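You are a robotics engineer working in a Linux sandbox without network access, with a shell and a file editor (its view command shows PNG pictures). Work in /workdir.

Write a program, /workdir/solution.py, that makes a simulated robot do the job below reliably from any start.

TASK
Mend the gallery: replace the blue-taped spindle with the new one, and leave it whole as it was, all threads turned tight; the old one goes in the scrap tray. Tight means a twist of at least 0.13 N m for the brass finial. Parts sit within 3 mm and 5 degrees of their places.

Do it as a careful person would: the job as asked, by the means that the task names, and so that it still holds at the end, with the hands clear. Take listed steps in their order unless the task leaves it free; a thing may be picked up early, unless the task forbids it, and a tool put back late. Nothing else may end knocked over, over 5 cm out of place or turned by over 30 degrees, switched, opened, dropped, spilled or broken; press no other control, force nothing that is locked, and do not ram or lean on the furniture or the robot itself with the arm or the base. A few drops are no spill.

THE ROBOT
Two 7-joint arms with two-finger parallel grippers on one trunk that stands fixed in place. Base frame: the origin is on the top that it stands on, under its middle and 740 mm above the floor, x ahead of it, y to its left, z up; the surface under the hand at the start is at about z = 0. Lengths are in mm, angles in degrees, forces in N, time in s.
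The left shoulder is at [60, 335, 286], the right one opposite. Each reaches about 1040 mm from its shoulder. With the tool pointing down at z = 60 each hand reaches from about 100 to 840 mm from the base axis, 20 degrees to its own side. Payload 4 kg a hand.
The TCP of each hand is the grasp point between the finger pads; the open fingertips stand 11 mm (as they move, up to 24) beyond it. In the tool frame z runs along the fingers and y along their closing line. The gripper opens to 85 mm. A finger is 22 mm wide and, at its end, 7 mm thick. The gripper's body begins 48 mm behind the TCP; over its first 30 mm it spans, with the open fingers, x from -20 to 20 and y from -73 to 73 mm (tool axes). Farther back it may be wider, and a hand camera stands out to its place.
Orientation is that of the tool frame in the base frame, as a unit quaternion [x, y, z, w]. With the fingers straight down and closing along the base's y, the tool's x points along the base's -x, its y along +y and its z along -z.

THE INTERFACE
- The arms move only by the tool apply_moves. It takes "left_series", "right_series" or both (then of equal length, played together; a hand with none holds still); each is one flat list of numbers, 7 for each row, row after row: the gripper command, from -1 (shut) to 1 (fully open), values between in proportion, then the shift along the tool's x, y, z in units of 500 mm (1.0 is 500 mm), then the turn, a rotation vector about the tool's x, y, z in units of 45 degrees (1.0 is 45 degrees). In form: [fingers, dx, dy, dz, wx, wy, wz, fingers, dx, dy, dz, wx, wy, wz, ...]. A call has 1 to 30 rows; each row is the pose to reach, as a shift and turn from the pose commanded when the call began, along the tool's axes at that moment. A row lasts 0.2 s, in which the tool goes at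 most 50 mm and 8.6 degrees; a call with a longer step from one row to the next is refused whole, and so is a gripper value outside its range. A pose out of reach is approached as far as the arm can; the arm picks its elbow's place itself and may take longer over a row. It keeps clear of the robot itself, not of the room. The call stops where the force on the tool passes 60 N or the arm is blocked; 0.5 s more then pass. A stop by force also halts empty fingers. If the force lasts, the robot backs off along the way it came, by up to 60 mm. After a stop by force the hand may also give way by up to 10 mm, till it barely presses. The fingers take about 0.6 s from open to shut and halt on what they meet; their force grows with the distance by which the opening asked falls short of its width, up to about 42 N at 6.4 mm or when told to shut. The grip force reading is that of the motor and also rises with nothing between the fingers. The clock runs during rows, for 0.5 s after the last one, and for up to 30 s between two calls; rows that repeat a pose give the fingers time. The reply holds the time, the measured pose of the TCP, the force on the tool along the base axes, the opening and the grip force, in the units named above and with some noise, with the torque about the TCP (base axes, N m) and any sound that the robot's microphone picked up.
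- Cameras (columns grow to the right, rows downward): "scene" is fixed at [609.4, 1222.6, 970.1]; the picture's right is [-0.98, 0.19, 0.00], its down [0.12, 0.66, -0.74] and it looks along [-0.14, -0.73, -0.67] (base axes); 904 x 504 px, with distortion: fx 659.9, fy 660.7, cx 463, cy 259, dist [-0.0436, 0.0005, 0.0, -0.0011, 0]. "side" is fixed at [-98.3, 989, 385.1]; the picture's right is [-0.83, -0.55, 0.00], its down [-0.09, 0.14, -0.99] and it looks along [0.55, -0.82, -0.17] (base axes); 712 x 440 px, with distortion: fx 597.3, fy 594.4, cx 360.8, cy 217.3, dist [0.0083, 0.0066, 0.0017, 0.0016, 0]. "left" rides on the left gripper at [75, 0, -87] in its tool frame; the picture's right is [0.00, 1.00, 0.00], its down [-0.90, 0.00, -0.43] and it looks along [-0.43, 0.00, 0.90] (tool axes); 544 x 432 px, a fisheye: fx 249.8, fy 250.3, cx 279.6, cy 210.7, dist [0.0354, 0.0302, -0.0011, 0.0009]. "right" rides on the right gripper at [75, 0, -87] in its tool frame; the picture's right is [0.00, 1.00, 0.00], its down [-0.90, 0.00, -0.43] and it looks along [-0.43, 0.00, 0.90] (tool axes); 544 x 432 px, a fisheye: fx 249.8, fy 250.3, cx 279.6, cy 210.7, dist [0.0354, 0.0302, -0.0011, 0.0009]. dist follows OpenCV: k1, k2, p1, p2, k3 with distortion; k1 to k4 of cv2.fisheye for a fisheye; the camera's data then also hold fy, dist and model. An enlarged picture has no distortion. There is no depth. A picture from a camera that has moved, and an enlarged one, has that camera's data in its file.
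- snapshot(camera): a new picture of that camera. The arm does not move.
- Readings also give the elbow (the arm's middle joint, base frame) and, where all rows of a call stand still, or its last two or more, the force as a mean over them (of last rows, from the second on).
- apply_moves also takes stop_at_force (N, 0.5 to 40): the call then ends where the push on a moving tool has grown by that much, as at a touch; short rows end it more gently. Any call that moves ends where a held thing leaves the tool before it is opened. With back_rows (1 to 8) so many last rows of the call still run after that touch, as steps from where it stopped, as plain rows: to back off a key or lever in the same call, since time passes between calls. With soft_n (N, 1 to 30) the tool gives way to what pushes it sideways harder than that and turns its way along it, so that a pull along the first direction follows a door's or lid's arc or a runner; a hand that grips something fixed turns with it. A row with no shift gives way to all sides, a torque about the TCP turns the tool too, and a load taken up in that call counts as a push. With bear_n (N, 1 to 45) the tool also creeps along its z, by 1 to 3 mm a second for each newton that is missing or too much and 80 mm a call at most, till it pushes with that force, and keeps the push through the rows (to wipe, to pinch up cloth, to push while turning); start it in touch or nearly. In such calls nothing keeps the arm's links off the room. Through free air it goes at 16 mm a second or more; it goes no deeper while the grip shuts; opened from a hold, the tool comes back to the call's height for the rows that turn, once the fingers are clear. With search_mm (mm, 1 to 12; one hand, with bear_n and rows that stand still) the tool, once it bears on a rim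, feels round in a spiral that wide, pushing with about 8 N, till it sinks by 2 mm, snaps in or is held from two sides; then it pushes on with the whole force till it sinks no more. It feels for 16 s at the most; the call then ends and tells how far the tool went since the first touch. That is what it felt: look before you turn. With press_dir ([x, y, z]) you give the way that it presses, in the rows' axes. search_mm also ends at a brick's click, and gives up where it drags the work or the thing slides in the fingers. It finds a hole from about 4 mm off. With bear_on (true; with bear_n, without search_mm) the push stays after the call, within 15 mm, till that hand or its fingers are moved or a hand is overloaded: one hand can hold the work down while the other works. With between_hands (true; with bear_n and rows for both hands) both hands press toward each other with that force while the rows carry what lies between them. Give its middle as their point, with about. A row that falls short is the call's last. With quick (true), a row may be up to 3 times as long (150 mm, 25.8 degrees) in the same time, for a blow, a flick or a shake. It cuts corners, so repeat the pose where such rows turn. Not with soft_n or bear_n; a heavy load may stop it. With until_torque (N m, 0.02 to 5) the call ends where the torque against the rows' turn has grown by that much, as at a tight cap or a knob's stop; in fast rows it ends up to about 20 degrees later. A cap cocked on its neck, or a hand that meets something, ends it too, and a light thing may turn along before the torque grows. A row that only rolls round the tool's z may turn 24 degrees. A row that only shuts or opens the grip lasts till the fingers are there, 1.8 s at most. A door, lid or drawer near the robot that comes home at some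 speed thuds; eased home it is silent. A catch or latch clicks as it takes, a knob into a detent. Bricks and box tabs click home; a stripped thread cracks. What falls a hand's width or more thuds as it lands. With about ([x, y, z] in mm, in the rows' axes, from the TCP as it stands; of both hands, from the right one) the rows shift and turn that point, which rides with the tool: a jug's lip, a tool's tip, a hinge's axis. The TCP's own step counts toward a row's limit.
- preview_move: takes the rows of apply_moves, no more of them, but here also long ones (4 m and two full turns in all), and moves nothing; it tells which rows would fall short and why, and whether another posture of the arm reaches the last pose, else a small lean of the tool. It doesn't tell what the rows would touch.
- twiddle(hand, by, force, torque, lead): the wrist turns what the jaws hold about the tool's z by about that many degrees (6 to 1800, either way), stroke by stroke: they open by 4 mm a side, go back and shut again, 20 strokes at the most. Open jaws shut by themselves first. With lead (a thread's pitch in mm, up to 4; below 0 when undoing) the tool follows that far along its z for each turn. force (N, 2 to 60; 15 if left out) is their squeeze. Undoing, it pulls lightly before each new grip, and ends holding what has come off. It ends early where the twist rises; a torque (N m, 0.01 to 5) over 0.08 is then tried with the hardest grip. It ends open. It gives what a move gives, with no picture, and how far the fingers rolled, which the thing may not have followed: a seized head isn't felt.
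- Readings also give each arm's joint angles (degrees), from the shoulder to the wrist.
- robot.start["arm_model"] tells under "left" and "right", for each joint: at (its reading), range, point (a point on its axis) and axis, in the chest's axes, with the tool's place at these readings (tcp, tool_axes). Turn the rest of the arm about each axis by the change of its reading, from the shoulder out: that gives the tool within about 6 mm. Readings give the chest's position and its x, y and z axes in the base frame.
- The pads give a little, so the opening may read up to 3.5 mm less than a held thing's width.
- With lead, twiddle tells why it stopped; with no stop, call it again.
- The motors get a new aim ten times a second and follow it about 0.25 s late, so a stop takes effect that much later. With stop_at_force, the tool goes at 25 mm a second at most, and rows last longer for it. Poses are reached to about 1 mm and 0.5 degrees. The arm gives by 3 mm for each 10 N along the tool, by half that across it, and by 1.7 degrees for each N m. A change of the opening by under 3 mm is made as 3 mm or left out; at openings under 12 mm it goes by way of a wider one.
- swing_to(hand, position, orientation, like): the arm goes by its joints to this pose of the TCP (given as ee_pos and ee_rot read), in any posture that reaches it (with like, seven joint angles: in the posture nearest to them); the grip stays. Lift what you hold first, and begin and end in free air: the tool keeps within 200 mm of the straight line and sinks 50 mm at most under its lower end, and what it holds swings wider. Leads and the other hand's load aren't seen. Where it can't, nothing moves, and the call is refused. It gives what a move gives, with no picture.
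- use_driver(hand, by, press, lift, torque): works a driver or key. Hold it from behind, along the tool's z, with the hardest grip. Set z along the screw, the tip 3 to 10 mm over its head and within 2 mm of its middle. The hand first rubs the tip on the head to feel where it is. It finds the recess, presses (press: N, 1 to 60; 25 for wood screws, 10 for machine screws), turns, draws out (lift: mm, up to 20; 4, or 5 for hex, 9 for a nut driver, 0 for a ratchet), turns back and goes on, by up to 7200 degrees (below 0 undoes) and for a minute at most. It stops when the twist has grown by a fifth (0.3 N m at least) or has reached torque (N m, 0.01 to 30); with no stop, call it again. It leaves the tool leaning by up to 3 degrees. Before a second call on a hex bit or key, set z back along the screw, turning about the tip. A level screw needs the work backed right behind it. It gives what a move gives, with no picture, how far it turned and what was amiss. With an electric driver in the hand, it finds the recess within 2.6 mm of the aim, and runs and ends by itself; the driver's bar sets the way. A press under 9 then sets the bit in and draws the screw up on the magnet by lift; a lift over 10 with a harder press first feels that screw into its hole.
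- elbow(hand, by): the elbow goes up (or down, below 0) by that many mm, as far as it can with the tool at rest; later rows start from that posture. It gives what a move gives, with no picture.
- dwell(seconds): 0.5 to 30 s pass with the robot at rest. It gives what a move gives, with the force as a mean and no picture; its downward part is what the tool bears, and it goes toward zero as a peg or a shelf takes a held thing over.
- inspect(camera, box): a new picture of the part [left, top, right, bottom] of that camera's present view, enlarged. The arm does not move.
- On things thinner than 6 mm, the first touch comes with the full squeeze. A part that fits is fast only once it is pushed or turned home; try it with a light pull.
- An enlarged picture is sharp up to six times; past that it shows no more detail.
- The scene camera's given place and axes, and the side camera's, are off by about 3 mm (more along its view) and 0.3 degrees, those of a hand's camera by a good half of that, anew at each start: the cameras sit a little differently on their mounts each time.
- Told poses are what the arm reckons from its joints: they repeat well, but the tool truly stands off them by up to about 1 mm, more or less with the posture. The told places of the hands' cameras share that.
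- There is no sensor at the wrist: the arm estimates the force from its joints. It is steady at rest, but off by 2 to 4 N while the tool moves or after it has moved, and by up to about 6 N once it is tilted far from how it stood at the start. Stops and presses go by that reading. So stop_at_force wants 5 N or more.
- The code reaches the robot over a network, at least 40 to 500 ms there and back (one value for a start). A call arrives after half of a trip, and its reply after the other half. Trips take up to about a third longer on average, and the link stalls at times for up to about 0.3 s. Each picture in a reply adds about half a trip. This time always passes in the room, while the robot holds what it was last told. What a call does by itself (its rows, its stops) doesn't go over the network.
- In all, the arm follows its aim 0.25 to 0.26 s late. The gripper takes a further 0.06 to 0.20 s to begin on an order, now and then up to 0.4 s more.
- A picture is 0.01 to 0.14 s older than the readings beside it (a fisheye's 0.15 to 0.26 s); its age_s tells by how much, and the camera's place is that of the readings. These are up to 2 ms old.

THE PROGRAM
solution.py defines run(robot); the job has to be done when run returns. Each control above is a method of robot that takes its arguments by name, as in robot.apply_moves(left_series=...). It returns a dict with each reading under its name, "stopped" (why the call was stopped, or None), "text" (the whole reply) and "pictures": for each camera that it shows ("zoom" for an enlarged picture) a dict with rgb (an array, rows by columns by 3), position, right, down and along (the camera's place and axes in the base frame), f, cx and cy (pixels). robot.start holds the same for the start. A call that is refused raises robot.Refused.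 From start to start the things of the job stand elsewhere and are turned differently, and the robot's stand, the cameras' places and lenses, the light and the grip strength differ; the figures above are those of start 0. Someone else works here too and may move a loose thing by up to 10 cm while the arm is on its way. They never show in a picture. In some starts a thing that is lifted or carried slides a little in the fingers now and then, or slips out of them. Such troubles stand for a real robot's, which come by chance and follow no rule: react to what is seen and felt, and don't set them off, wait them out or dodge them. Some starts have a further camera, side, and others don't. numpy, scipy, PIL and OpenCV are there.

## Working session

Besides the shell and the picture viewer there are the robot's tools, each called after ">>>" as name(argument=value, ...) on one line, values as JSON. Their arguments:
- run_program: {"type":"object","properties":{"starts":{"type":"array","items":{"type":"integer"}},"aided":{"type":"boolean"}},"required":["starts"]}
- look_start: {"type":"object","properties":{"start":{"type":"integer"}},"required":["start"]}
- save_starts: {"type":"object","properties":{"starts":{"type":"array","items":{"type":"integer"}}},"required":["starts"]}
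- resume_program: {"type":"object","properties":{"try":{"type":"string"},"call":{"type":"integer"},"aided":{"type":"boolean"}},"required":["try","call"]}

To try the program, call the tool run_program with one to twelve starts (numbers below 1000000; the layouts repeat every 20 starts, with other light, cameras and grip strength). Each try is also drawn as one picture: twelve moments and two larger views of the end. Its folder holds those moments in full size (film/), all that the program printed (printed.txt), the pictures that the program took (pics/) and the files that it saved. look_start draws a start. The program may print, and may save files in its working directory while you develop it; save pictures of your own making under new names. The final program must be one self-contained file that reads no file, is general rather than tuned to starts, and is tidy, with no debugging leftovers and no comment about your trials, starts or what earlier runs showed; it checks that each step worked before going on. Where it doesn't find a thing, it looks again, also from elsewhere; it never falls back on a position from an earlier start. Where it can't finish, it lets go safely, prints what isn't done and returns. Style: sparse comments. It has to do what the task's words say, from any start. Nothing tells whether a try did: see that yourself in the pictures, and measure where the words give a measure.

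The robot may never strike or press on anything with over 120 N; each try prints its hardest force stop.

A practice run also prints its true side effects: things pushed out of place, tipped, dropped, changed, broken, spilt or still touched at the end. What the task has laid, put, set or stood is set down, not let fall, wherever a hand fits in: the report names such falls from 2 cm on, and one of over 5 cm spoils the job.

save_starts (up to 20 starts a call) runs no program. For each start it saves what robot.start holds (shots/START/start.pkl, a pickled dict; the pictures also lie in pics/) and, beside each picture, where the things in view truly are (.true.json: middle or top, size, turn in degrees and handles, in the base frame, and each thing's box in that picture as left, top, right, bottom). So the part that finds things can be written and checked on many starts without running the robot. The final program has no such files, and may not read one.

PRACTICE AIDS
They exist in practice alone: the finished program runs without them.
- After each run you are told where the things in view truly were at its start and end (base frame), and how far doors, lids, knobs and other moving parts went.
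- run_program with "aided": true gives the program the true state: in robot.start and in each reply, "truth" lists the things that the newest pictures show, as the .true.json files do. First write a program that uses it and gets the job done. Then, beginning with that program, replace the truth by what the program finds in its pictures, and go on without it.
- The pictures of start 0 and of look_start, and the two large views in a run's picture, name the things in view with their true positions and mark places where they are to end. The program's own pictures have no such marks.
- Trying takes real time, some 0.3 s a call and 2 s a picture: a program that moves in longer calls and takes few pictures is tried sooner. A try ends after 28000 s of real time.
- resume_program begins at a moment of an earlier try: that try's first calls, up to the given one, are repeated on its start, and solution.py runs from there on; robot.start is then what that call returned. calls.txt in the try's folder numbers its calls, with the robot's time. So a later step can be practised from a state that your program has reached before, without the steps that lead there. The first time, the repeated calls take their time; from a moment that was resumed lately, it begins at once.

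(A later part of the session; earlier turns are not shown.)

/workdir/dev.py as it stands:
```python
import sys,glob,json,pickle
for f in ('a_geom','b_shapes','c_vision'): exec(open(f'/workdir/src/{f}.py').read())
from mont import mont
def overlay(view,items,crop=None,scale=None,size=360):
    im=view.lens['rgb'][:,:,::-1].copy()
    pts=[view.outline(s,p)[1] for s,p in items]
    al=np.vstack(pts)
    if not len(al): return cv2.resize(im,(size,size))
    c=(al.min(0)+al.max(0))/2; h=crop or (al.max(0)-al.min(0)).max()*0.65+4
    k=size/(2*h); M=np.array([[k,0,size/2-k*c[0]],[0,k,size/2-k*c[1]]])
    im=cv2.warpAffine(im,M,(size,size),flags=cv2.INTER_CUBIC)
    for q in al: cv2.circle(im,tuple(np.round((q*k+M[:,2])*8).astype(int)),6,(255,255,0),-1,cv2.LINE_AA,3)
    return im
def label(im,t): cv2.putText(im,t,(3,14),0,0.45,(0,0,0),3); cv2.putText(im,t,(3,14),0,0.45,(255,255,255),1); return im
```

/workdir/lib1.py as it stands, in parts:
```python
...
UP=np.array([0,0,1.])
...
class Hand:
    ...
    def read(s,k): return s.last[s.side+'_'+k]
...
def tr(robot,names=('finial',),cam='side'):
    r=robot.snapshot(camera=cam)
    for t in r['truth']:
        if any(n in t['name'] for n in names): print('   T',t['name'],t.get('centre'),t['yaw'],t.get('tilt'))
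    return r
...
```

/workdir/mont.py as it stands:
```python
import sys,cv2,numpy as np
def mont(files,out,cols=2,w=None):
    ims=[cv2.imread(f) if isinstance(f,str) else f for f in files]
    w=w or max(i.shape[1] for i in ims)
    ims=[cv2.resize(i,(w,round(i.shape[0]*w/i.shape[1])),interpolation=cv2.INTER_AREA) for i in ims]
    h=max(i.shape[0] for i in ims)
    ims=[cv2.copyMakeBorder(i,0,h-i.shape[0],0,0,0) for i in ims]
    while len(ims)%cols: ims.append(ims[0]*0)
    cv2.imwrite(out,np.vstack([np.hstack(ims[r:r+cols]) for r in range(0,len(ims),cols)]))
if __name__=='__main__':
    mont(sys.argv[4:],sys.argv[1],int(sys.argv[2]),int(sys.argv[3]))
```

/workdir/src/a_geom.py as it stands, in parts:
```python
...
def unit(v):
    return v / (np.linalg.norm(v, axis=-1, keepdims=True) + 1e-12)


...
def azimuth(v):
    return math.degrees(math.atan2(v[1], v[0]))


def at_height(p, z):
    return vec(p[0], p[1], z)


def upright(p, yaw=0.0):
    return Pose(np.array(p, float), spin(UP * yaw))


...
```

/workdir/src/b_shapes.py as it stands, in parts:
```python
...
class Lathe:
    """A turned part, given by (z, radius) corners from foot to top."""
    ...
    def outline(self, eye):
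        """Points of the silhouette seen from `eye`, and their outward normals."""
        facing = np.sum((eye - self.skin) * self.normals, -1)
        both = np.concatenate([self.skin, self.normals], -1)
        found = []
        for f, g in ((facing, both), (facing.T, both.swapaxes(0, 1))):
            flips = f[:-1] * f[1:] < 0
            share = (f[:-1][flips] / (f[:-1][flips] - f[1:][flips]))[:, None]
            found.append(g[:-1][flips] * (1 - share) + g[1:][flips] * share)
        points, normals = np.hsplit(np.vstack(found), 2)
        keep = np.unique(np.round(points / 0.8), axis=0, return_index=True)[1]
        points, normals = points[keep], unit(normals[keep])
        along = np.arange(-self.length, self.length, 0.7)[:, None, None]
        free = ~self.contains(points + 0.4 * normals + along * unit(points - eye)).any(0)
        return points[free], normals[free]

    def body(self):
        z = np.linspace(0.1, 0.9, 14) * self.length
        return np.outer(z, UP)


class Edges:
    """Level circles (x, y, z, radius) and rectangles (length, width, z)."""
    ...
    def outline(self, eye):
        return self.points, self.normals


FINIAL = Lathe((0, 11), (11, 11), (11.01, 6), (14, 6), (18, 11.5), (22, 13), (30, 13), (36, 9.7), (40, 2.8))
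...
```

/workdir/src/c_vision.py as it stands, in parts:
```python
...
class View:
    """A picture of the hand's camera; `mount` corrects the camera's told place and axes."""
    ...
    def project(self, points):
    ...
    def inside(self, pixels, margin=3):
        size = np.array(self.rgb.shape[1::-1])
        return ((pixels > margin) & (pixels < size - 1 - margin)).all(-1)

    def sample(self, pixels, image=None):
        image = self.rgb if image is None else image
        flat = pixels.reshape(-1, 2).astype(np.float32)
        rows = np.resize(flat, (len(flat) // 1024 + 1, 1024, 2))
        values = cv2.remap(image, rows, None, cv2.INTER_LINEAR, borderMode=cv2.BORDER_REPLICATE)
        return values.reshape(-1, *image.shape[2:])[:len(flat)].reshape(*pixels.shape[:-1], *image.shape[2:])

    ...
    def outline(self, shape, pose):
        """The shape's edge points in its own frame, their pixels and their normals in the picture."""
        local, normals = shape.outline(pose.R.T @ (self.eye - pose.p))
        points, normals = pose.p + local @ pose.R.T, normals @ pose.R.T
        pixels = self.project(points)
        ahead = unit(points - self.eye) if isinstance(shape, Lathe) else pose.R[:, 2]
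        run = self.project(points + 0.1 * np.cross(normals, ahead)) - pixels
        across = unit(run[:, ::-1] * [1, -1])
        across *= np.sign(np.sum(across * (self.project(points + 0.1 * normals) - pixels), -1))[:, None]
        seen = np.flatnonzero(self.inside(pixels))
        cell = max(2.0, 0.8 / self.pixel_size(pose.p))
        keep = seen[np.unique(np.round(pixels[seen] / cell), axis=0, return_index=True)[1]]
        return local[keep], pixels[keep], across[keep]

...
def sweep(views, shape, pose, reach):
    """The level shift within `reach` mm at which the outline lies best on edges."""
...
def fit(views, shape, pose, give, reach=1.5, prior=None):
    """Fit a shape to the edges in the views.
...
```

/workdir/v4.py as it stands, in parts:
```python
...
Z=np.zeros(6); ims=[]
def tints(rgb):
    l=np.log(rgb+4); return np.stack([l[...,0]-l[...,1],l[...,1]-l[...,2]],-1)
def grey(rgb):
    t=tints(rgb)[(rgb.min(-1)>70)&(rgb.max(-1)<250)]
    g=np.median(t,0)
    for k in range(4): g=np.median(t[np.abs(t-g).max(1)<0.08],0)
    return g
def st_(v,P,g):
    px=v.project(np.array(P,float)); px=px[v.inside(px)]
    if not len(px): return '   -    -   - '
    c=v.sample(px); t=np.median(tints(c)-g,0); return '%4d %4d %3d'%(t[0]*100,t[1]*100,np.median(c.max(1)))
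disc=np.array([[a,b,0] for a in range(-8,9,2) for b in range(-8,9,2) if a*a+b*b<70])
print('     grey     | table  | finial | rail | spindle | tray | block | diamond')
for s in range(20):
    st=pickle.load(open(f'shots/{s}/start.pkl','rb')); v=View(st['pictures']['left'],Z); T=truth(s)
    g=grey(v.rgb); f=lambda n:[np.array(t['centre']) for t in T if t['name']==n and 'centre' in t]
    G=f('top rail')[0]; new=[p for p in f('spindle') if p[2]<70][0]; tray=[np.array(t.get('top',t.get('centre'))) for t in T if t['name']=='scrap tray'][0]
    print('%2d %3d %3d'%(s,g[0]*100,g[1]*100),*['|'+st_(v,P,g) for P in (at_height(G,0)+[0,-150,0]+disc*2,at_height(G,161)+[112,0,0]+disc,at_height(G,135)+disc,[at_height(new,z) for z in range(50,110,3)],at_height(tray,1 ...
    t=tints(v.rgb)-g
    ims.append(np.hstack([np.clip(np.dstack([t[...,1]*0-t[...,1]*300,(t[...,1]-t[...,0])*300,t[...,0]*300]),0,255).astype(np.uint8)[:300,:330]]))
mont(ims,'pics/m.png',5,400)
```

View /workdir/pics/m.png

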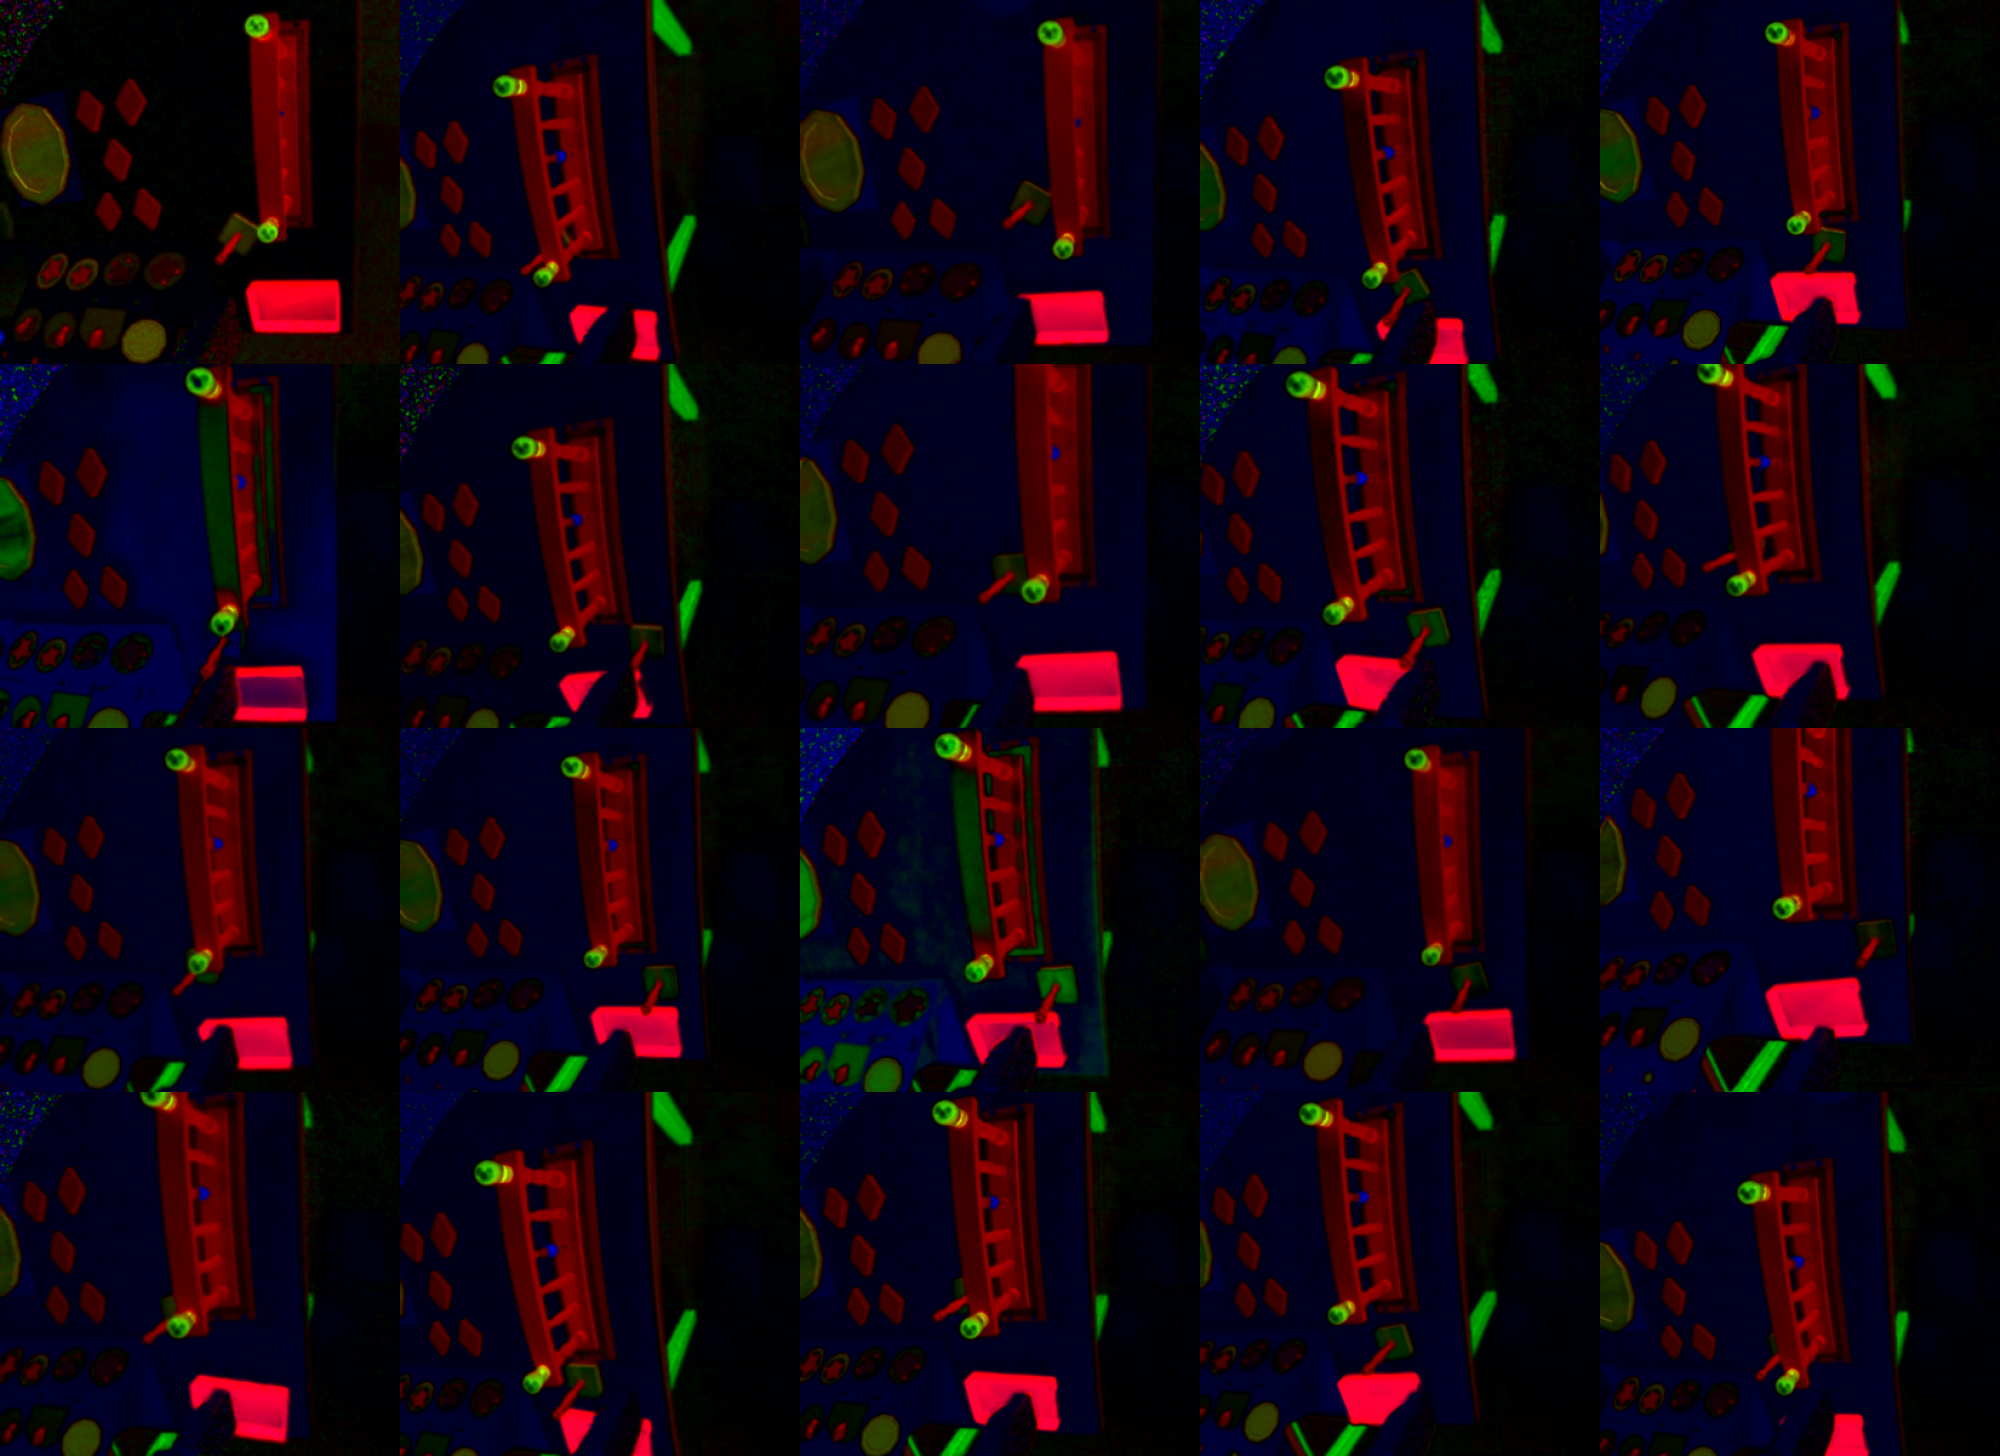

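```bash
cd /workdir; python3 - <<'E'
import pickle,numpy as np
for s in (0,9):
    st=pickle.load(open(f'shots/{s}/start.pkl','rb'))
    m=st['arm_model']['left']; print(m); print(st['chest position'],st['chest axes'])
print([k for k in st])
E
grep -h -o "stopped[^,]*" -r runs/0*/printed.txt | sort | uniq -c | head; cat runs/009_start0/solution.py | tail -45
```

```text
{'at': [-1.06, 8.99, 25.84, 81.15, -3.87, 90.69, -153.42], 'range': [[-175.0, 175.0], [-126.0, 126.0], [-175.0, 175.0], [2.0, 145.0], [-175.0, 175.0], [-117.0, 117.0], [-175.0, 175.0]], 'point': [[60.0, 330.0, -128.3], [59.9, 335.4, 0.0], [92.7, 342.4, 207.8], [128.4, 337.3, 415.2], [317.7, 424.8, 417.5], [412.5, 472.0, 418.8], [412.7, 472.0, 251.4]], 'axis': [[0.0, 0.0, -1.0], [-0.0184, 0.9998, 0.0], [0.1563, 0.0029, 0.9877], [-0.447, 0.8919, 0.0681], [0.8943, 0.4472, 0.013], [-0.4472, 0.8944, 0.0007], [0.0006, 0.0011, -1.0]], 'slides': [False, False, False, False, False, False, False], 'tcp': [412.7, 472.2, 109.3], 'tool_axes': [[-1.0, 0.0002, -0.0006], [0.0002, 1.0, 0.0011], [0.0006, 0.0011, -1.0]]}
[-0.0, -0.1, 285.9] [[1.0, 0.0, 0.0], [0.0, 1.0, 0.0], [0.0, 0.0, 1.0]]
{'at': [-15.88, 13.36, 25.11, 83.7, -5.65, 84.19, -139.06], 'range': [[-175.0, 175.0], [-126.0, 126.0], [-175.0, 175.0], [2.0, 145.0], [-175.0, 175.0], [-117.0, 117.0], [-175.0, 175.0]], 'point': [[60.0, 330.0, -128.3], [58.5, 335.2, 0.0], [103.5, 354.6, 204.7], [154.4, 363.1, 408.8], [315.1, 494.2, 387.0], [394.8, 563.1, 376.3], [394.9, 563.0, 208.9]], 'axis': [[0.0, 0.0, -1.0], [-0.2736, 0.9619, 0.0], [0.2223, 0.0632, 0.9729], [-0.6448, 0.758, 0.0981], [0.7513, 0.6522, -0.1013], [-0.6555, 0.7552, 0.0002], [-0.0002, 0.0001, -1.0]], 'slides': [False, False, False, False, False, False, False], 'tcp': [394.9, 563.0, 66.8], 'tool_axes': [[-1.0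, -0.0004, 0.0002], [-0.0004, 1.0, 0.0001], [-0.0002, 0.0001, -1.0]]}
[-0.1, 0.1, 285.8] [[1.0, 0.0, 0.0], [0.0, 1.0, 0.0], [0.0, 0.0, 1.0]]
['stopped', 'text', 't', 'left_ee_pos', 'left_ee_rot', 'left_force', 'left_moment', 'left_width', 'left_grasp_force', 'left_joint angles', 'left_elbow', 'right_ee_pos', 'right_ee_rot', 'right_force', 'right_moment', 'right_width', 'right_grasp_force', 'right_joint angles', 'right_elbow', 'chest position', 'chest axes', 'pictures', 'arm_model']
      2 stopped in row 12 (left hand): the force on the tool changed by as muc
      5 stopped in row 4 (left hand): the force on the tool changed by as much
      1 stopped in row 4 (left hand): the torque grew by the amount asked; the commanded pose is now the measured one []
      3 stopped in row 5 (left hand): the force on the tool changed by as much
      4 stopped in row 5 (left hand): the force on the tool changed by as much as was asked; the commanded pose now lies on the row's line
      3 stopped in row 6 (left hand): the force on the tool changed by as much
      1 stopped in row 7 (left hand): the force on the tool changed by as much
      8 stopped'
      2 stopped: it turns too hard
      3 stopped: the twist at the wrist rose to the torque asked for']
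        return [(gap,p0+(p-p0)*t,down(yaw0+(yaw-yaw0)*t)@Rot.from_rotvec(lean0+(lean-lean0)*t).as_matrix()) for t in np.arange(1,n+1)/n]
    def go(s,*points,R=None,gap=None,step=45,**kw):
        gap=s.gap if gap is None else gap; R=s.R if R is None else R
        poses=[];p0,R0=s.p,s.R
        for p in points or [s.p]:
            p=np.array(p,float); poses+=s.leg(p0,R0,p,R,gap,step); p0,R0=p,R
        return s.play(poses,**kw)
    def grip(s,gap): return s.play([(gap,s.p,s.R)])
    def rolls(s,R,deg,gap):
        n=math.ceil(abs(deg)/23.8)
        return [(gap,s.p,R@turn(UP,deg*i/n)) for i in range(1,n+1)]
    def roll(s,deg,gap=None,**kw):
        gap=s.gap if gap is None else gap
        return s.play([(gap,s.p,s.R)]*(gap!=s.gap)+s.rolls(s.R,deg,gap),**kw)
def tr(robot,names=('finial',),cam='side'):
    r=robot.snapshot(camera=cam)
    for t in r['truth']:
        if any(n in t['name'] for n in names): print('   T',t['name'],t.get('centre'),t['yaw'],t.get('tilt'))
    return r
def extra(r):
    print('   X',[l for l in r['text'].split('\n') if not l.startswith(('left_','right_','chest','t:'))])
def zoom(robot,p,half=40,cam='side'):
    c=robot.start['pictures'].get(cam) if 'pictures' in robot.start else None
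    if c is None: c=robot.snapshot(camera=cam)['pictures'][cam]
    d=np.array(p)-c['position']; z=d@c['along']; u=c['cx']+c['f']*(d@c['right'])/z; v=c['cy']+c['f']*(d@c['down'])/z; h=half*c['f']/z
    return robot.inspect(camera=cam,box=[int(u-h*1.3),int(v-h),int(u+h*1.3),int(v+h)])
def run(robot):
    H=Hand(robot,'left'); H.gap=0; H.R=down(90)
    G=np.array([350.,390])
    for off in ([3,0],[0,2],[1.2,0],[0,0]):
        q=np.array([328,390.])+off
        H.go([*H.p[:2],134],[*q,134]); H.go([*q,117],step=3,stop_at_force=8); H.show('ins %s'%off)
    tr(robot,('spindle',),'left')
    H.grip(28); H.go([328,390,215]); tr(robot,('spindle',),'left')
    P=G+[0,-165]
    H.go([*P,215],R=down(0),gap=44); robot.snapshot(camera='left'); H.go([*P,60],[*P,24],step=25); H.grip(0); H.show('rail')
    H.go([*P,190],[*G,190]); tr(robot,('rail',),'left')
    for off in ([3,0],[0,2],[1.2,0],[0,0]):
        q=G+off
        H.go([*H.p[:2],172],[*q,172]); H.go([*q,138],step=3,stop_at_force=8); H.show('rail %s'%off)
    tr(robot,('rail','spindle','base'))
    H.grip(44); H.go([*G,215]); tr(robot,('rail','base'),'left')
    f=np.array([370,289.])
    H.go([*f,215],R=down(-90),gap=40); H.go([*f,38]); H.grip(21); H.show('fin')
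    H.go([*f,215]); H.go([462,390,215],[462,390,188],R=down(135)); tr(robot)
```

```bash
cd /workdir; python3 - <<'E'
s=open('src/b_shapes.py').read()
s=s.replace('''        """Points of the silhouette seen from `eye`, and their outward normals."""''','''        """Points of the silhouette seen from `eye`, their outward normals and their tangents."""''')
s=s.replace('''        return points[free], normals[free]

    def body(self):
        z = np.linspace(0.1, 0.9, 14) * self.length
        return np.outer(z, UP)
''','''        return points[free], normals[free], np.cross(normals, unit(points - eye))[free]
''')
s=s.replace('''        return self.points, self.normals
''','''        return self.points, self.normals, np.cross(self.normals, UP)


class Group:
    """Several shapes, each as (shape, offset)."""

    def __init__(self, *members):
        self.members = members

    def outline(self, eye):
        parts = [(offset, *shape.outline(eye - offset)) for shape, offset in self.members]
        return [np.vstack(a) for a in zip(*[(offset + p, n, t) for offset, p, n, t in parts])]
''')
s=s.rstrip()+'''
POST_X = 112.0
SLOTS = (-66.0, -22.0, 22.0, 66.0)
BASE_TOP, POST_TOP, RAIL_TOP, STUD_TOP = 31.0, 121.0, 135.0, 144.0
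TENON, SPINDLE_FOOT, BLOCK_FOOT = 8.0, 23.0, 14.0
BALL = 26.0 * UP
THREAD_TURNS, PITCH = 6, 1.0

STUD = Lathe((0, 3), (23, 3))
STUD_END = Lathe((14, 3), (23, 3))
POST = Group((STUD, 0 * UP), (Edges(circles=[(0, 0, 0, 11)]), 0 * UP))
POSTS = Group(*[(POST, x * X + POST_TOP * UP) for x in (-POST_X, POST_X)])
RAIL = Edges(circles=[(x, 0, 14, 4) for x in (-POST_X, POST_X)], rectangles=[(270, 30, 14)])
SOCKET = Edges(circles=[(0, 0, 0, 4.3)])
TRAY = Edges(rectangles=[(170, 100, 35)])

'''
open('src/b_shapes.py','w').write(s)
s=open('src/c_vision.py').read()
s=s.replace('''        local, normals = shape.outline(pose.R.T @ (self.eye - pose.p))
''','''        local, normals, tangents = shape.outline(pose.R.T @ (self.eye - pose.p))
''').replace('''        ahead = unit(points - self.eye) if isinstance(shape, Lathe) else pose.R[:, 2]
        run = self.project(points + 0.1 * np.cross(normals, ahead)) - pixels
''','''        run = self.project(points + 0.1 * tangents @ pose.R.T) - pixels
''')
s=s.rstrip()+'''


def tints(rgb):
    """Redness (red over green) and yellowness (green over blue), as logarithms."""
    return -np.diff(np.log(rgb + 4), axis=-1)


def grey_of(view):
    found = tints(view.rgb)[(view.rgb.min(-1) > 70) & (view.rgb.max(-1) < 250)]
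    grey = np.median(found, 0)
    for _ in range(4):
        grey = np.median(found[np.abs(found - grey).max(1) < 0.08], 0)
    return grey


def material(view, grey, name):
    red, yellow = np.moveaxis(tints(view.rgb) - grey, -1, 0)
    found = {'brass': (yellow > 0.4) & (yellow > red + 0.15) & (red > -0.1),
             'spindle': (red > 0.28) & (yellow > 0.14) & (yellow < red + 0.15),
             'tape': (red + yellow < -0.5) & (yellow < -0.2),
             'tray': (red > 0.45) & (yellow < 0.1)}[name]
    return (found & (view.rgb.max(-1) > 45)).astype(np.float32)


class Plan:
    """A map of the bench on which pictures are laid out at a given height."""
    STEP = 2.0

    def __init__(self):
        xs, ys = np.arange(80, 860, self.STEP), np.arange(-100, 640, self.STEP)
        self.points = np.stack(np.meshgrid(xs, ys, 0.0, indexing='ij'), -1)[:, :, 0]

    def lay(self, view, image, z):
        pixels = view.project(self.points + z * UP)
        values = view.sample(pixels, image)
        values[~view.inside(pixels)] = 0
        return values

    def at(self, image, points):
        cells = np.round((points - self.points[0, 0])[..., :2] / self.STEP).astype(int)
        cells = np.clip(cells, 0, np.array(image.shape[:2]) - 1)
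        return image[cells[..., 0], cells[..., 1]]

    def disc(self, radius):
        size = 2 * round(radius / self.STEP) + 1
        return cv2.getStructuringElement(cv2.MORPH_ELLIPSE, (size, size))

    def mean(self, image, radius):
        disc = self.disc(radius).astype(np.float32)
        return cv2.filter2D(image, -1, disc / disc.sum())

    def peaks(self, score, least, apart=20):
        score = cv2.GaussianBlur(score, (0, 0), 1.0)
        tops = (score >= cv2.dilate(score, self.disc(apart))) & (score > least)
        return list(self.points[tops][np.argsort(-score[tops])])

    def blobs(self, mask, close):
        mask = cv2.morphologyEx((mask > 0.5).astype(np.uint8), cv2.MORPH_CLOSE, self.disc(close))
        count, labels = cv2.connectedComponents(mask)
        return sorted((self.points[labels == k] for k in range(1, count)), key=len, reverse=True)


PLAN = Plan()


def brass_balls(view, grey, z):
    brass = PLAN.lay(view, material(view, grey, 'brass'), z)
    return PLAN.peaks(1.5 * PLAN.mean(brass, 13) - 1.5 * PLAN.mean(brass, 26), 0.3)


def frame_between(near, far):
    return upright(at_height((near + far) / 2, 0), azimuth(far - near))


def gallery_in(view, grey):
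    balls = []
    for spot in brass_balls(view, grey, RAIL_TOP + BALL[2])[:6]:
        guess = sweep([view], FINIAL, upright(at_height(spot, RAIL_TOP)), 10)
        pose, share = fit([view], FINIAL, guess, (5, 5, 0, 0, 0, 0))
        balls.append((pose.p, share))
    pairs = [(s + t, a, b) for a, s in balls for b, t in balls
             if a[0] < b[0] and abs(np.linalg.norm(a - b) - 2 * POST_X) < 8 and min(s, t) > 0.45]
    return frame_between(*max(pairs, key=lambda pair: pair[0])[1:]) if pairs else None


def tray_in(view, grey):
    for points in PLAN.blobs(PLAN.lay(view, material(view, grey, 'tray'), 35), 4)[:2]:
        centre, size, angle = cv2.minAreaRect(points[:, :2].astype(np.float32))
        if 150 < max(size) < 195 and 85 < min(size) < 125:
            guess = upright(vec(*centre, 0), angle + 90 * (size[0] < size[1]))
            pose, share = fit([view], TRAY, sweep([view], TRAY, guess, 10), (5, 5, 0, 0, 0, 4), reach=4)
            if share > 0.4:
                return pose
    return None


def standing_spindles(views, grey, foot):
    """Places where a slim upright thing of the spindles' wood shows in all the views."""
    scores = []
    for view in views:
        wood = material(view, grey, 'spindle')
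        column = np.mean([PLAN.lay(view, wood, foot + z) for z in range(12, 100, 12)], 0)
        scores.append(1.5 * PLAN.mean(column, 4) - 1.2 * PLAN.mean(column, 20))
    return PLAN.peaks(np.mean(scores, 0).astype(np.float32), 0.3)


def clearance_in(views, table):
    """For each place on the plan, the distance to the nearest spot not seen as bare bench."""
    bare = np.zeros(PLAN.points.shape[:2], bool)
    for view in views:
        off = np.abs(tints(view.rgb) - tints(table)).max(-1)
        like = (off < 0.13) & (view.rgb.mean(-1) > 0.55 * table.mean())
        bare |= PLAN.lay(view, like.astype(np.float32), 0) > 0.5
    bare = cv2.medianBlur(bare.astype(np.uint8), 5)
    return cv2.distanceTransform(bare, cv2.DIST_L2, 5) * PLAN.STEP

'''
open('src/c_vision.py','w').write(s)
E
cat > v5.py <<'E'
from dev import *
import time
Z=np.zeros(6); ims=[]
for s in (1,2,5,9,14,17):
    L=pickle.load(open(f'runs/014_start{s}/log.pkl','rb'))
    V=[View(l['pic'],Z) for l in L]; T={t['name']+str(t.get('centre',[0,0,0])[2]):t for t in L[0]['truth']}
    t0=time.time(); g=grey_of(V[0]); G=gallery_in(V[0],g); tr=tray_in(V[0],g)
    print(s,g.round(2),G.p.round(1),round(azimuth(G.R[:,0]),2),T['top rail128.0']['centre'],'tray',tr.p.round(),round(azimuth(tr.R[:,0])),T['scrap tray0']['top'],T['scrap tray0']['yaw'])
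    print('   new',T['spindle67.0']['centre'],[p[:2] for p in standing_spindles([V[0],V[3],V[4]],g,14)],[p[:2] for p in standing_spindles([V[0]],g,14)],time.time()-t0)
    strip=np.array([G.p+[x,y,0] for x in range(-100,100,10) for y in range(-180,-80,10)])
    table=np.median(V[0].sample(V[0].project(strip)),0)
    c=clearance_in([V[0],V[3]],table)
    im=PLAN.lay(V[0],V[0].rgb,0)[:,:,::-1].astype(np.uint8).copy(); im[c>0]=im[c>0]*[0.5,1,0.5]; im[c>40]=(255,100,0)
    ims.append(im[::-1,::-1].copy())
mont(ims,'pics/m.png',3,555)
E
python3 v5.py
```

```text
1 [0.08 0.1 ] [350.3 289.6   0. ] -0.36 [350.0, 290.0, 128.0] tray [667. 295.   0.] 87 [666.0, 295.0, 4.0] 177.0
   new [483.0, 214.0, 67.0] [array([484., 212.]), array([436., 274.]), array([350., 274.]), array([384., 274.]), array([318., 304.]), array([236., 278.]), array([244., 302.]), array([204., 280.]), array([480., 284.]), array([402., 298.])] [array([484., 212.]), array([492., 272.]), array([464., 308.]), array([320., 310.]), array([428., 310.]), array([232., 294.]), array([256., 312.]), array([350., 310.]), array([440., 268.]), array([392., 310.]), array([322., 270.]), array([180., 272.]), array([382., 282.]), array([ 564., -100.])] 0.7851088047027588
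2 [-0.01  0.07] [299.6 439.6   0. ] 0.09 [300.0, 440.0, 128.0] tray [617. 376.   0.] 94 [619.0, 380.0, 4.0] -176.0
   new [399.0, 353.0, 67.0] [array([398., 354.]), array([392., 426.]), array([430., 432.]), array([306., 426.]), array([232., 424.]), array([168., 432.]), array([278., 456.]), array([216., 456.]), array([392., 454.]), array([340., 454.])] [array([398., 352.]), array([420., 424.]), array([392., 454.]), array([216., 422.]), array([356., 422.]), array([298., 422.]), array([266., 422.]), array([170., 432.]), array([172., 456.]), array([334., 456.]), array([208., 456.]), array([286., 456.]), array([256., 456.]), array([534., -18.]), array([518.,  36.]), array([ 524., -100.])] 0.6448516845703125
5 [0.11 0.25] [299.6 289.1   0. ] 0.02 [300.0, 290.0, 128.0] tray [618. 269.   0.] 92 [621.0, 266.0, 4.0] -178.0
   new [511.0, 226.0, 67.0] [array([506., 228.]), array([178., 282.]), array([300., 274.]), array([262., 274.]), array([360., 274.]), array([412., 294.])] [array([410., 296.]), array([508., 226.]), array([248., 302.]), array([182., 288.]), array([210., 306.]), array([368., 296.]), array([330., 298.]), array([298., 312.]), array([118., 268.])] 0.5301966667175293
9 [0.12 0.17] [300.7 342.4   0. ] 0.56 [300.0, 340.0, 128.0] tray [626. 317.   0.] 92 [626.0, 312.0, 4.0] -178.0
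   new [401.0, 253.0, 67.0] [array([402., 254.]), array([182., 348.]), array([358., 322.]), array([270., 322.])] [array([402., 258.]), array([412., 352.]), array([206., 352.]), array([330., 350.]), array([242., 350.]), array([370., 350.]), array([288., 348.])] 0.5434603691101074
14 [0.06 0.2 ] [299.2 290.3   0. ] 0.06 [300.0, 290.0, 128.0] tray [617. 242.   0.] 95 [619.0, 238.0, 4.0] -175.0
   new [496.0, 355.0, 67.0] [array([496., 354.]), array([164., 280.]), array([192., 298.]), array([344., 272.]), array([238., 296.]), array([304., 272.]), array([414., 296.]), array([260., 272.]), array([210., 276.]), array([332., 306.])] [array([332., 306.]), array([492., 358.]), array([412., 298.]), array([366., 296.]), array([180., 290.]), array([246., 302.]), array([298., 314.])] 0.5590124130249023
17 [0.1  0.18] [349.2 289.1   0. ] 0.16 [350.0, 290.0, 128.0] tray [658. 249.   0.] 87 [662.0, 247.0, 4.0] 177.0
   new [465.0, 207.0, 67.0] [array([464., 208.]), array([228., 280.]), array([264., 276.]), array([292., 300.]), array([362., 274.]), array([314., 272.]), array([414., 274.])] [array([464., 208.]), array([294., 302.]), array([256., 306.]), array([414., 294.]), array([460., 296.]), array([234., 290.]), array([378., 298.]), array([342., 312.])] 0.5425105094909668
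```

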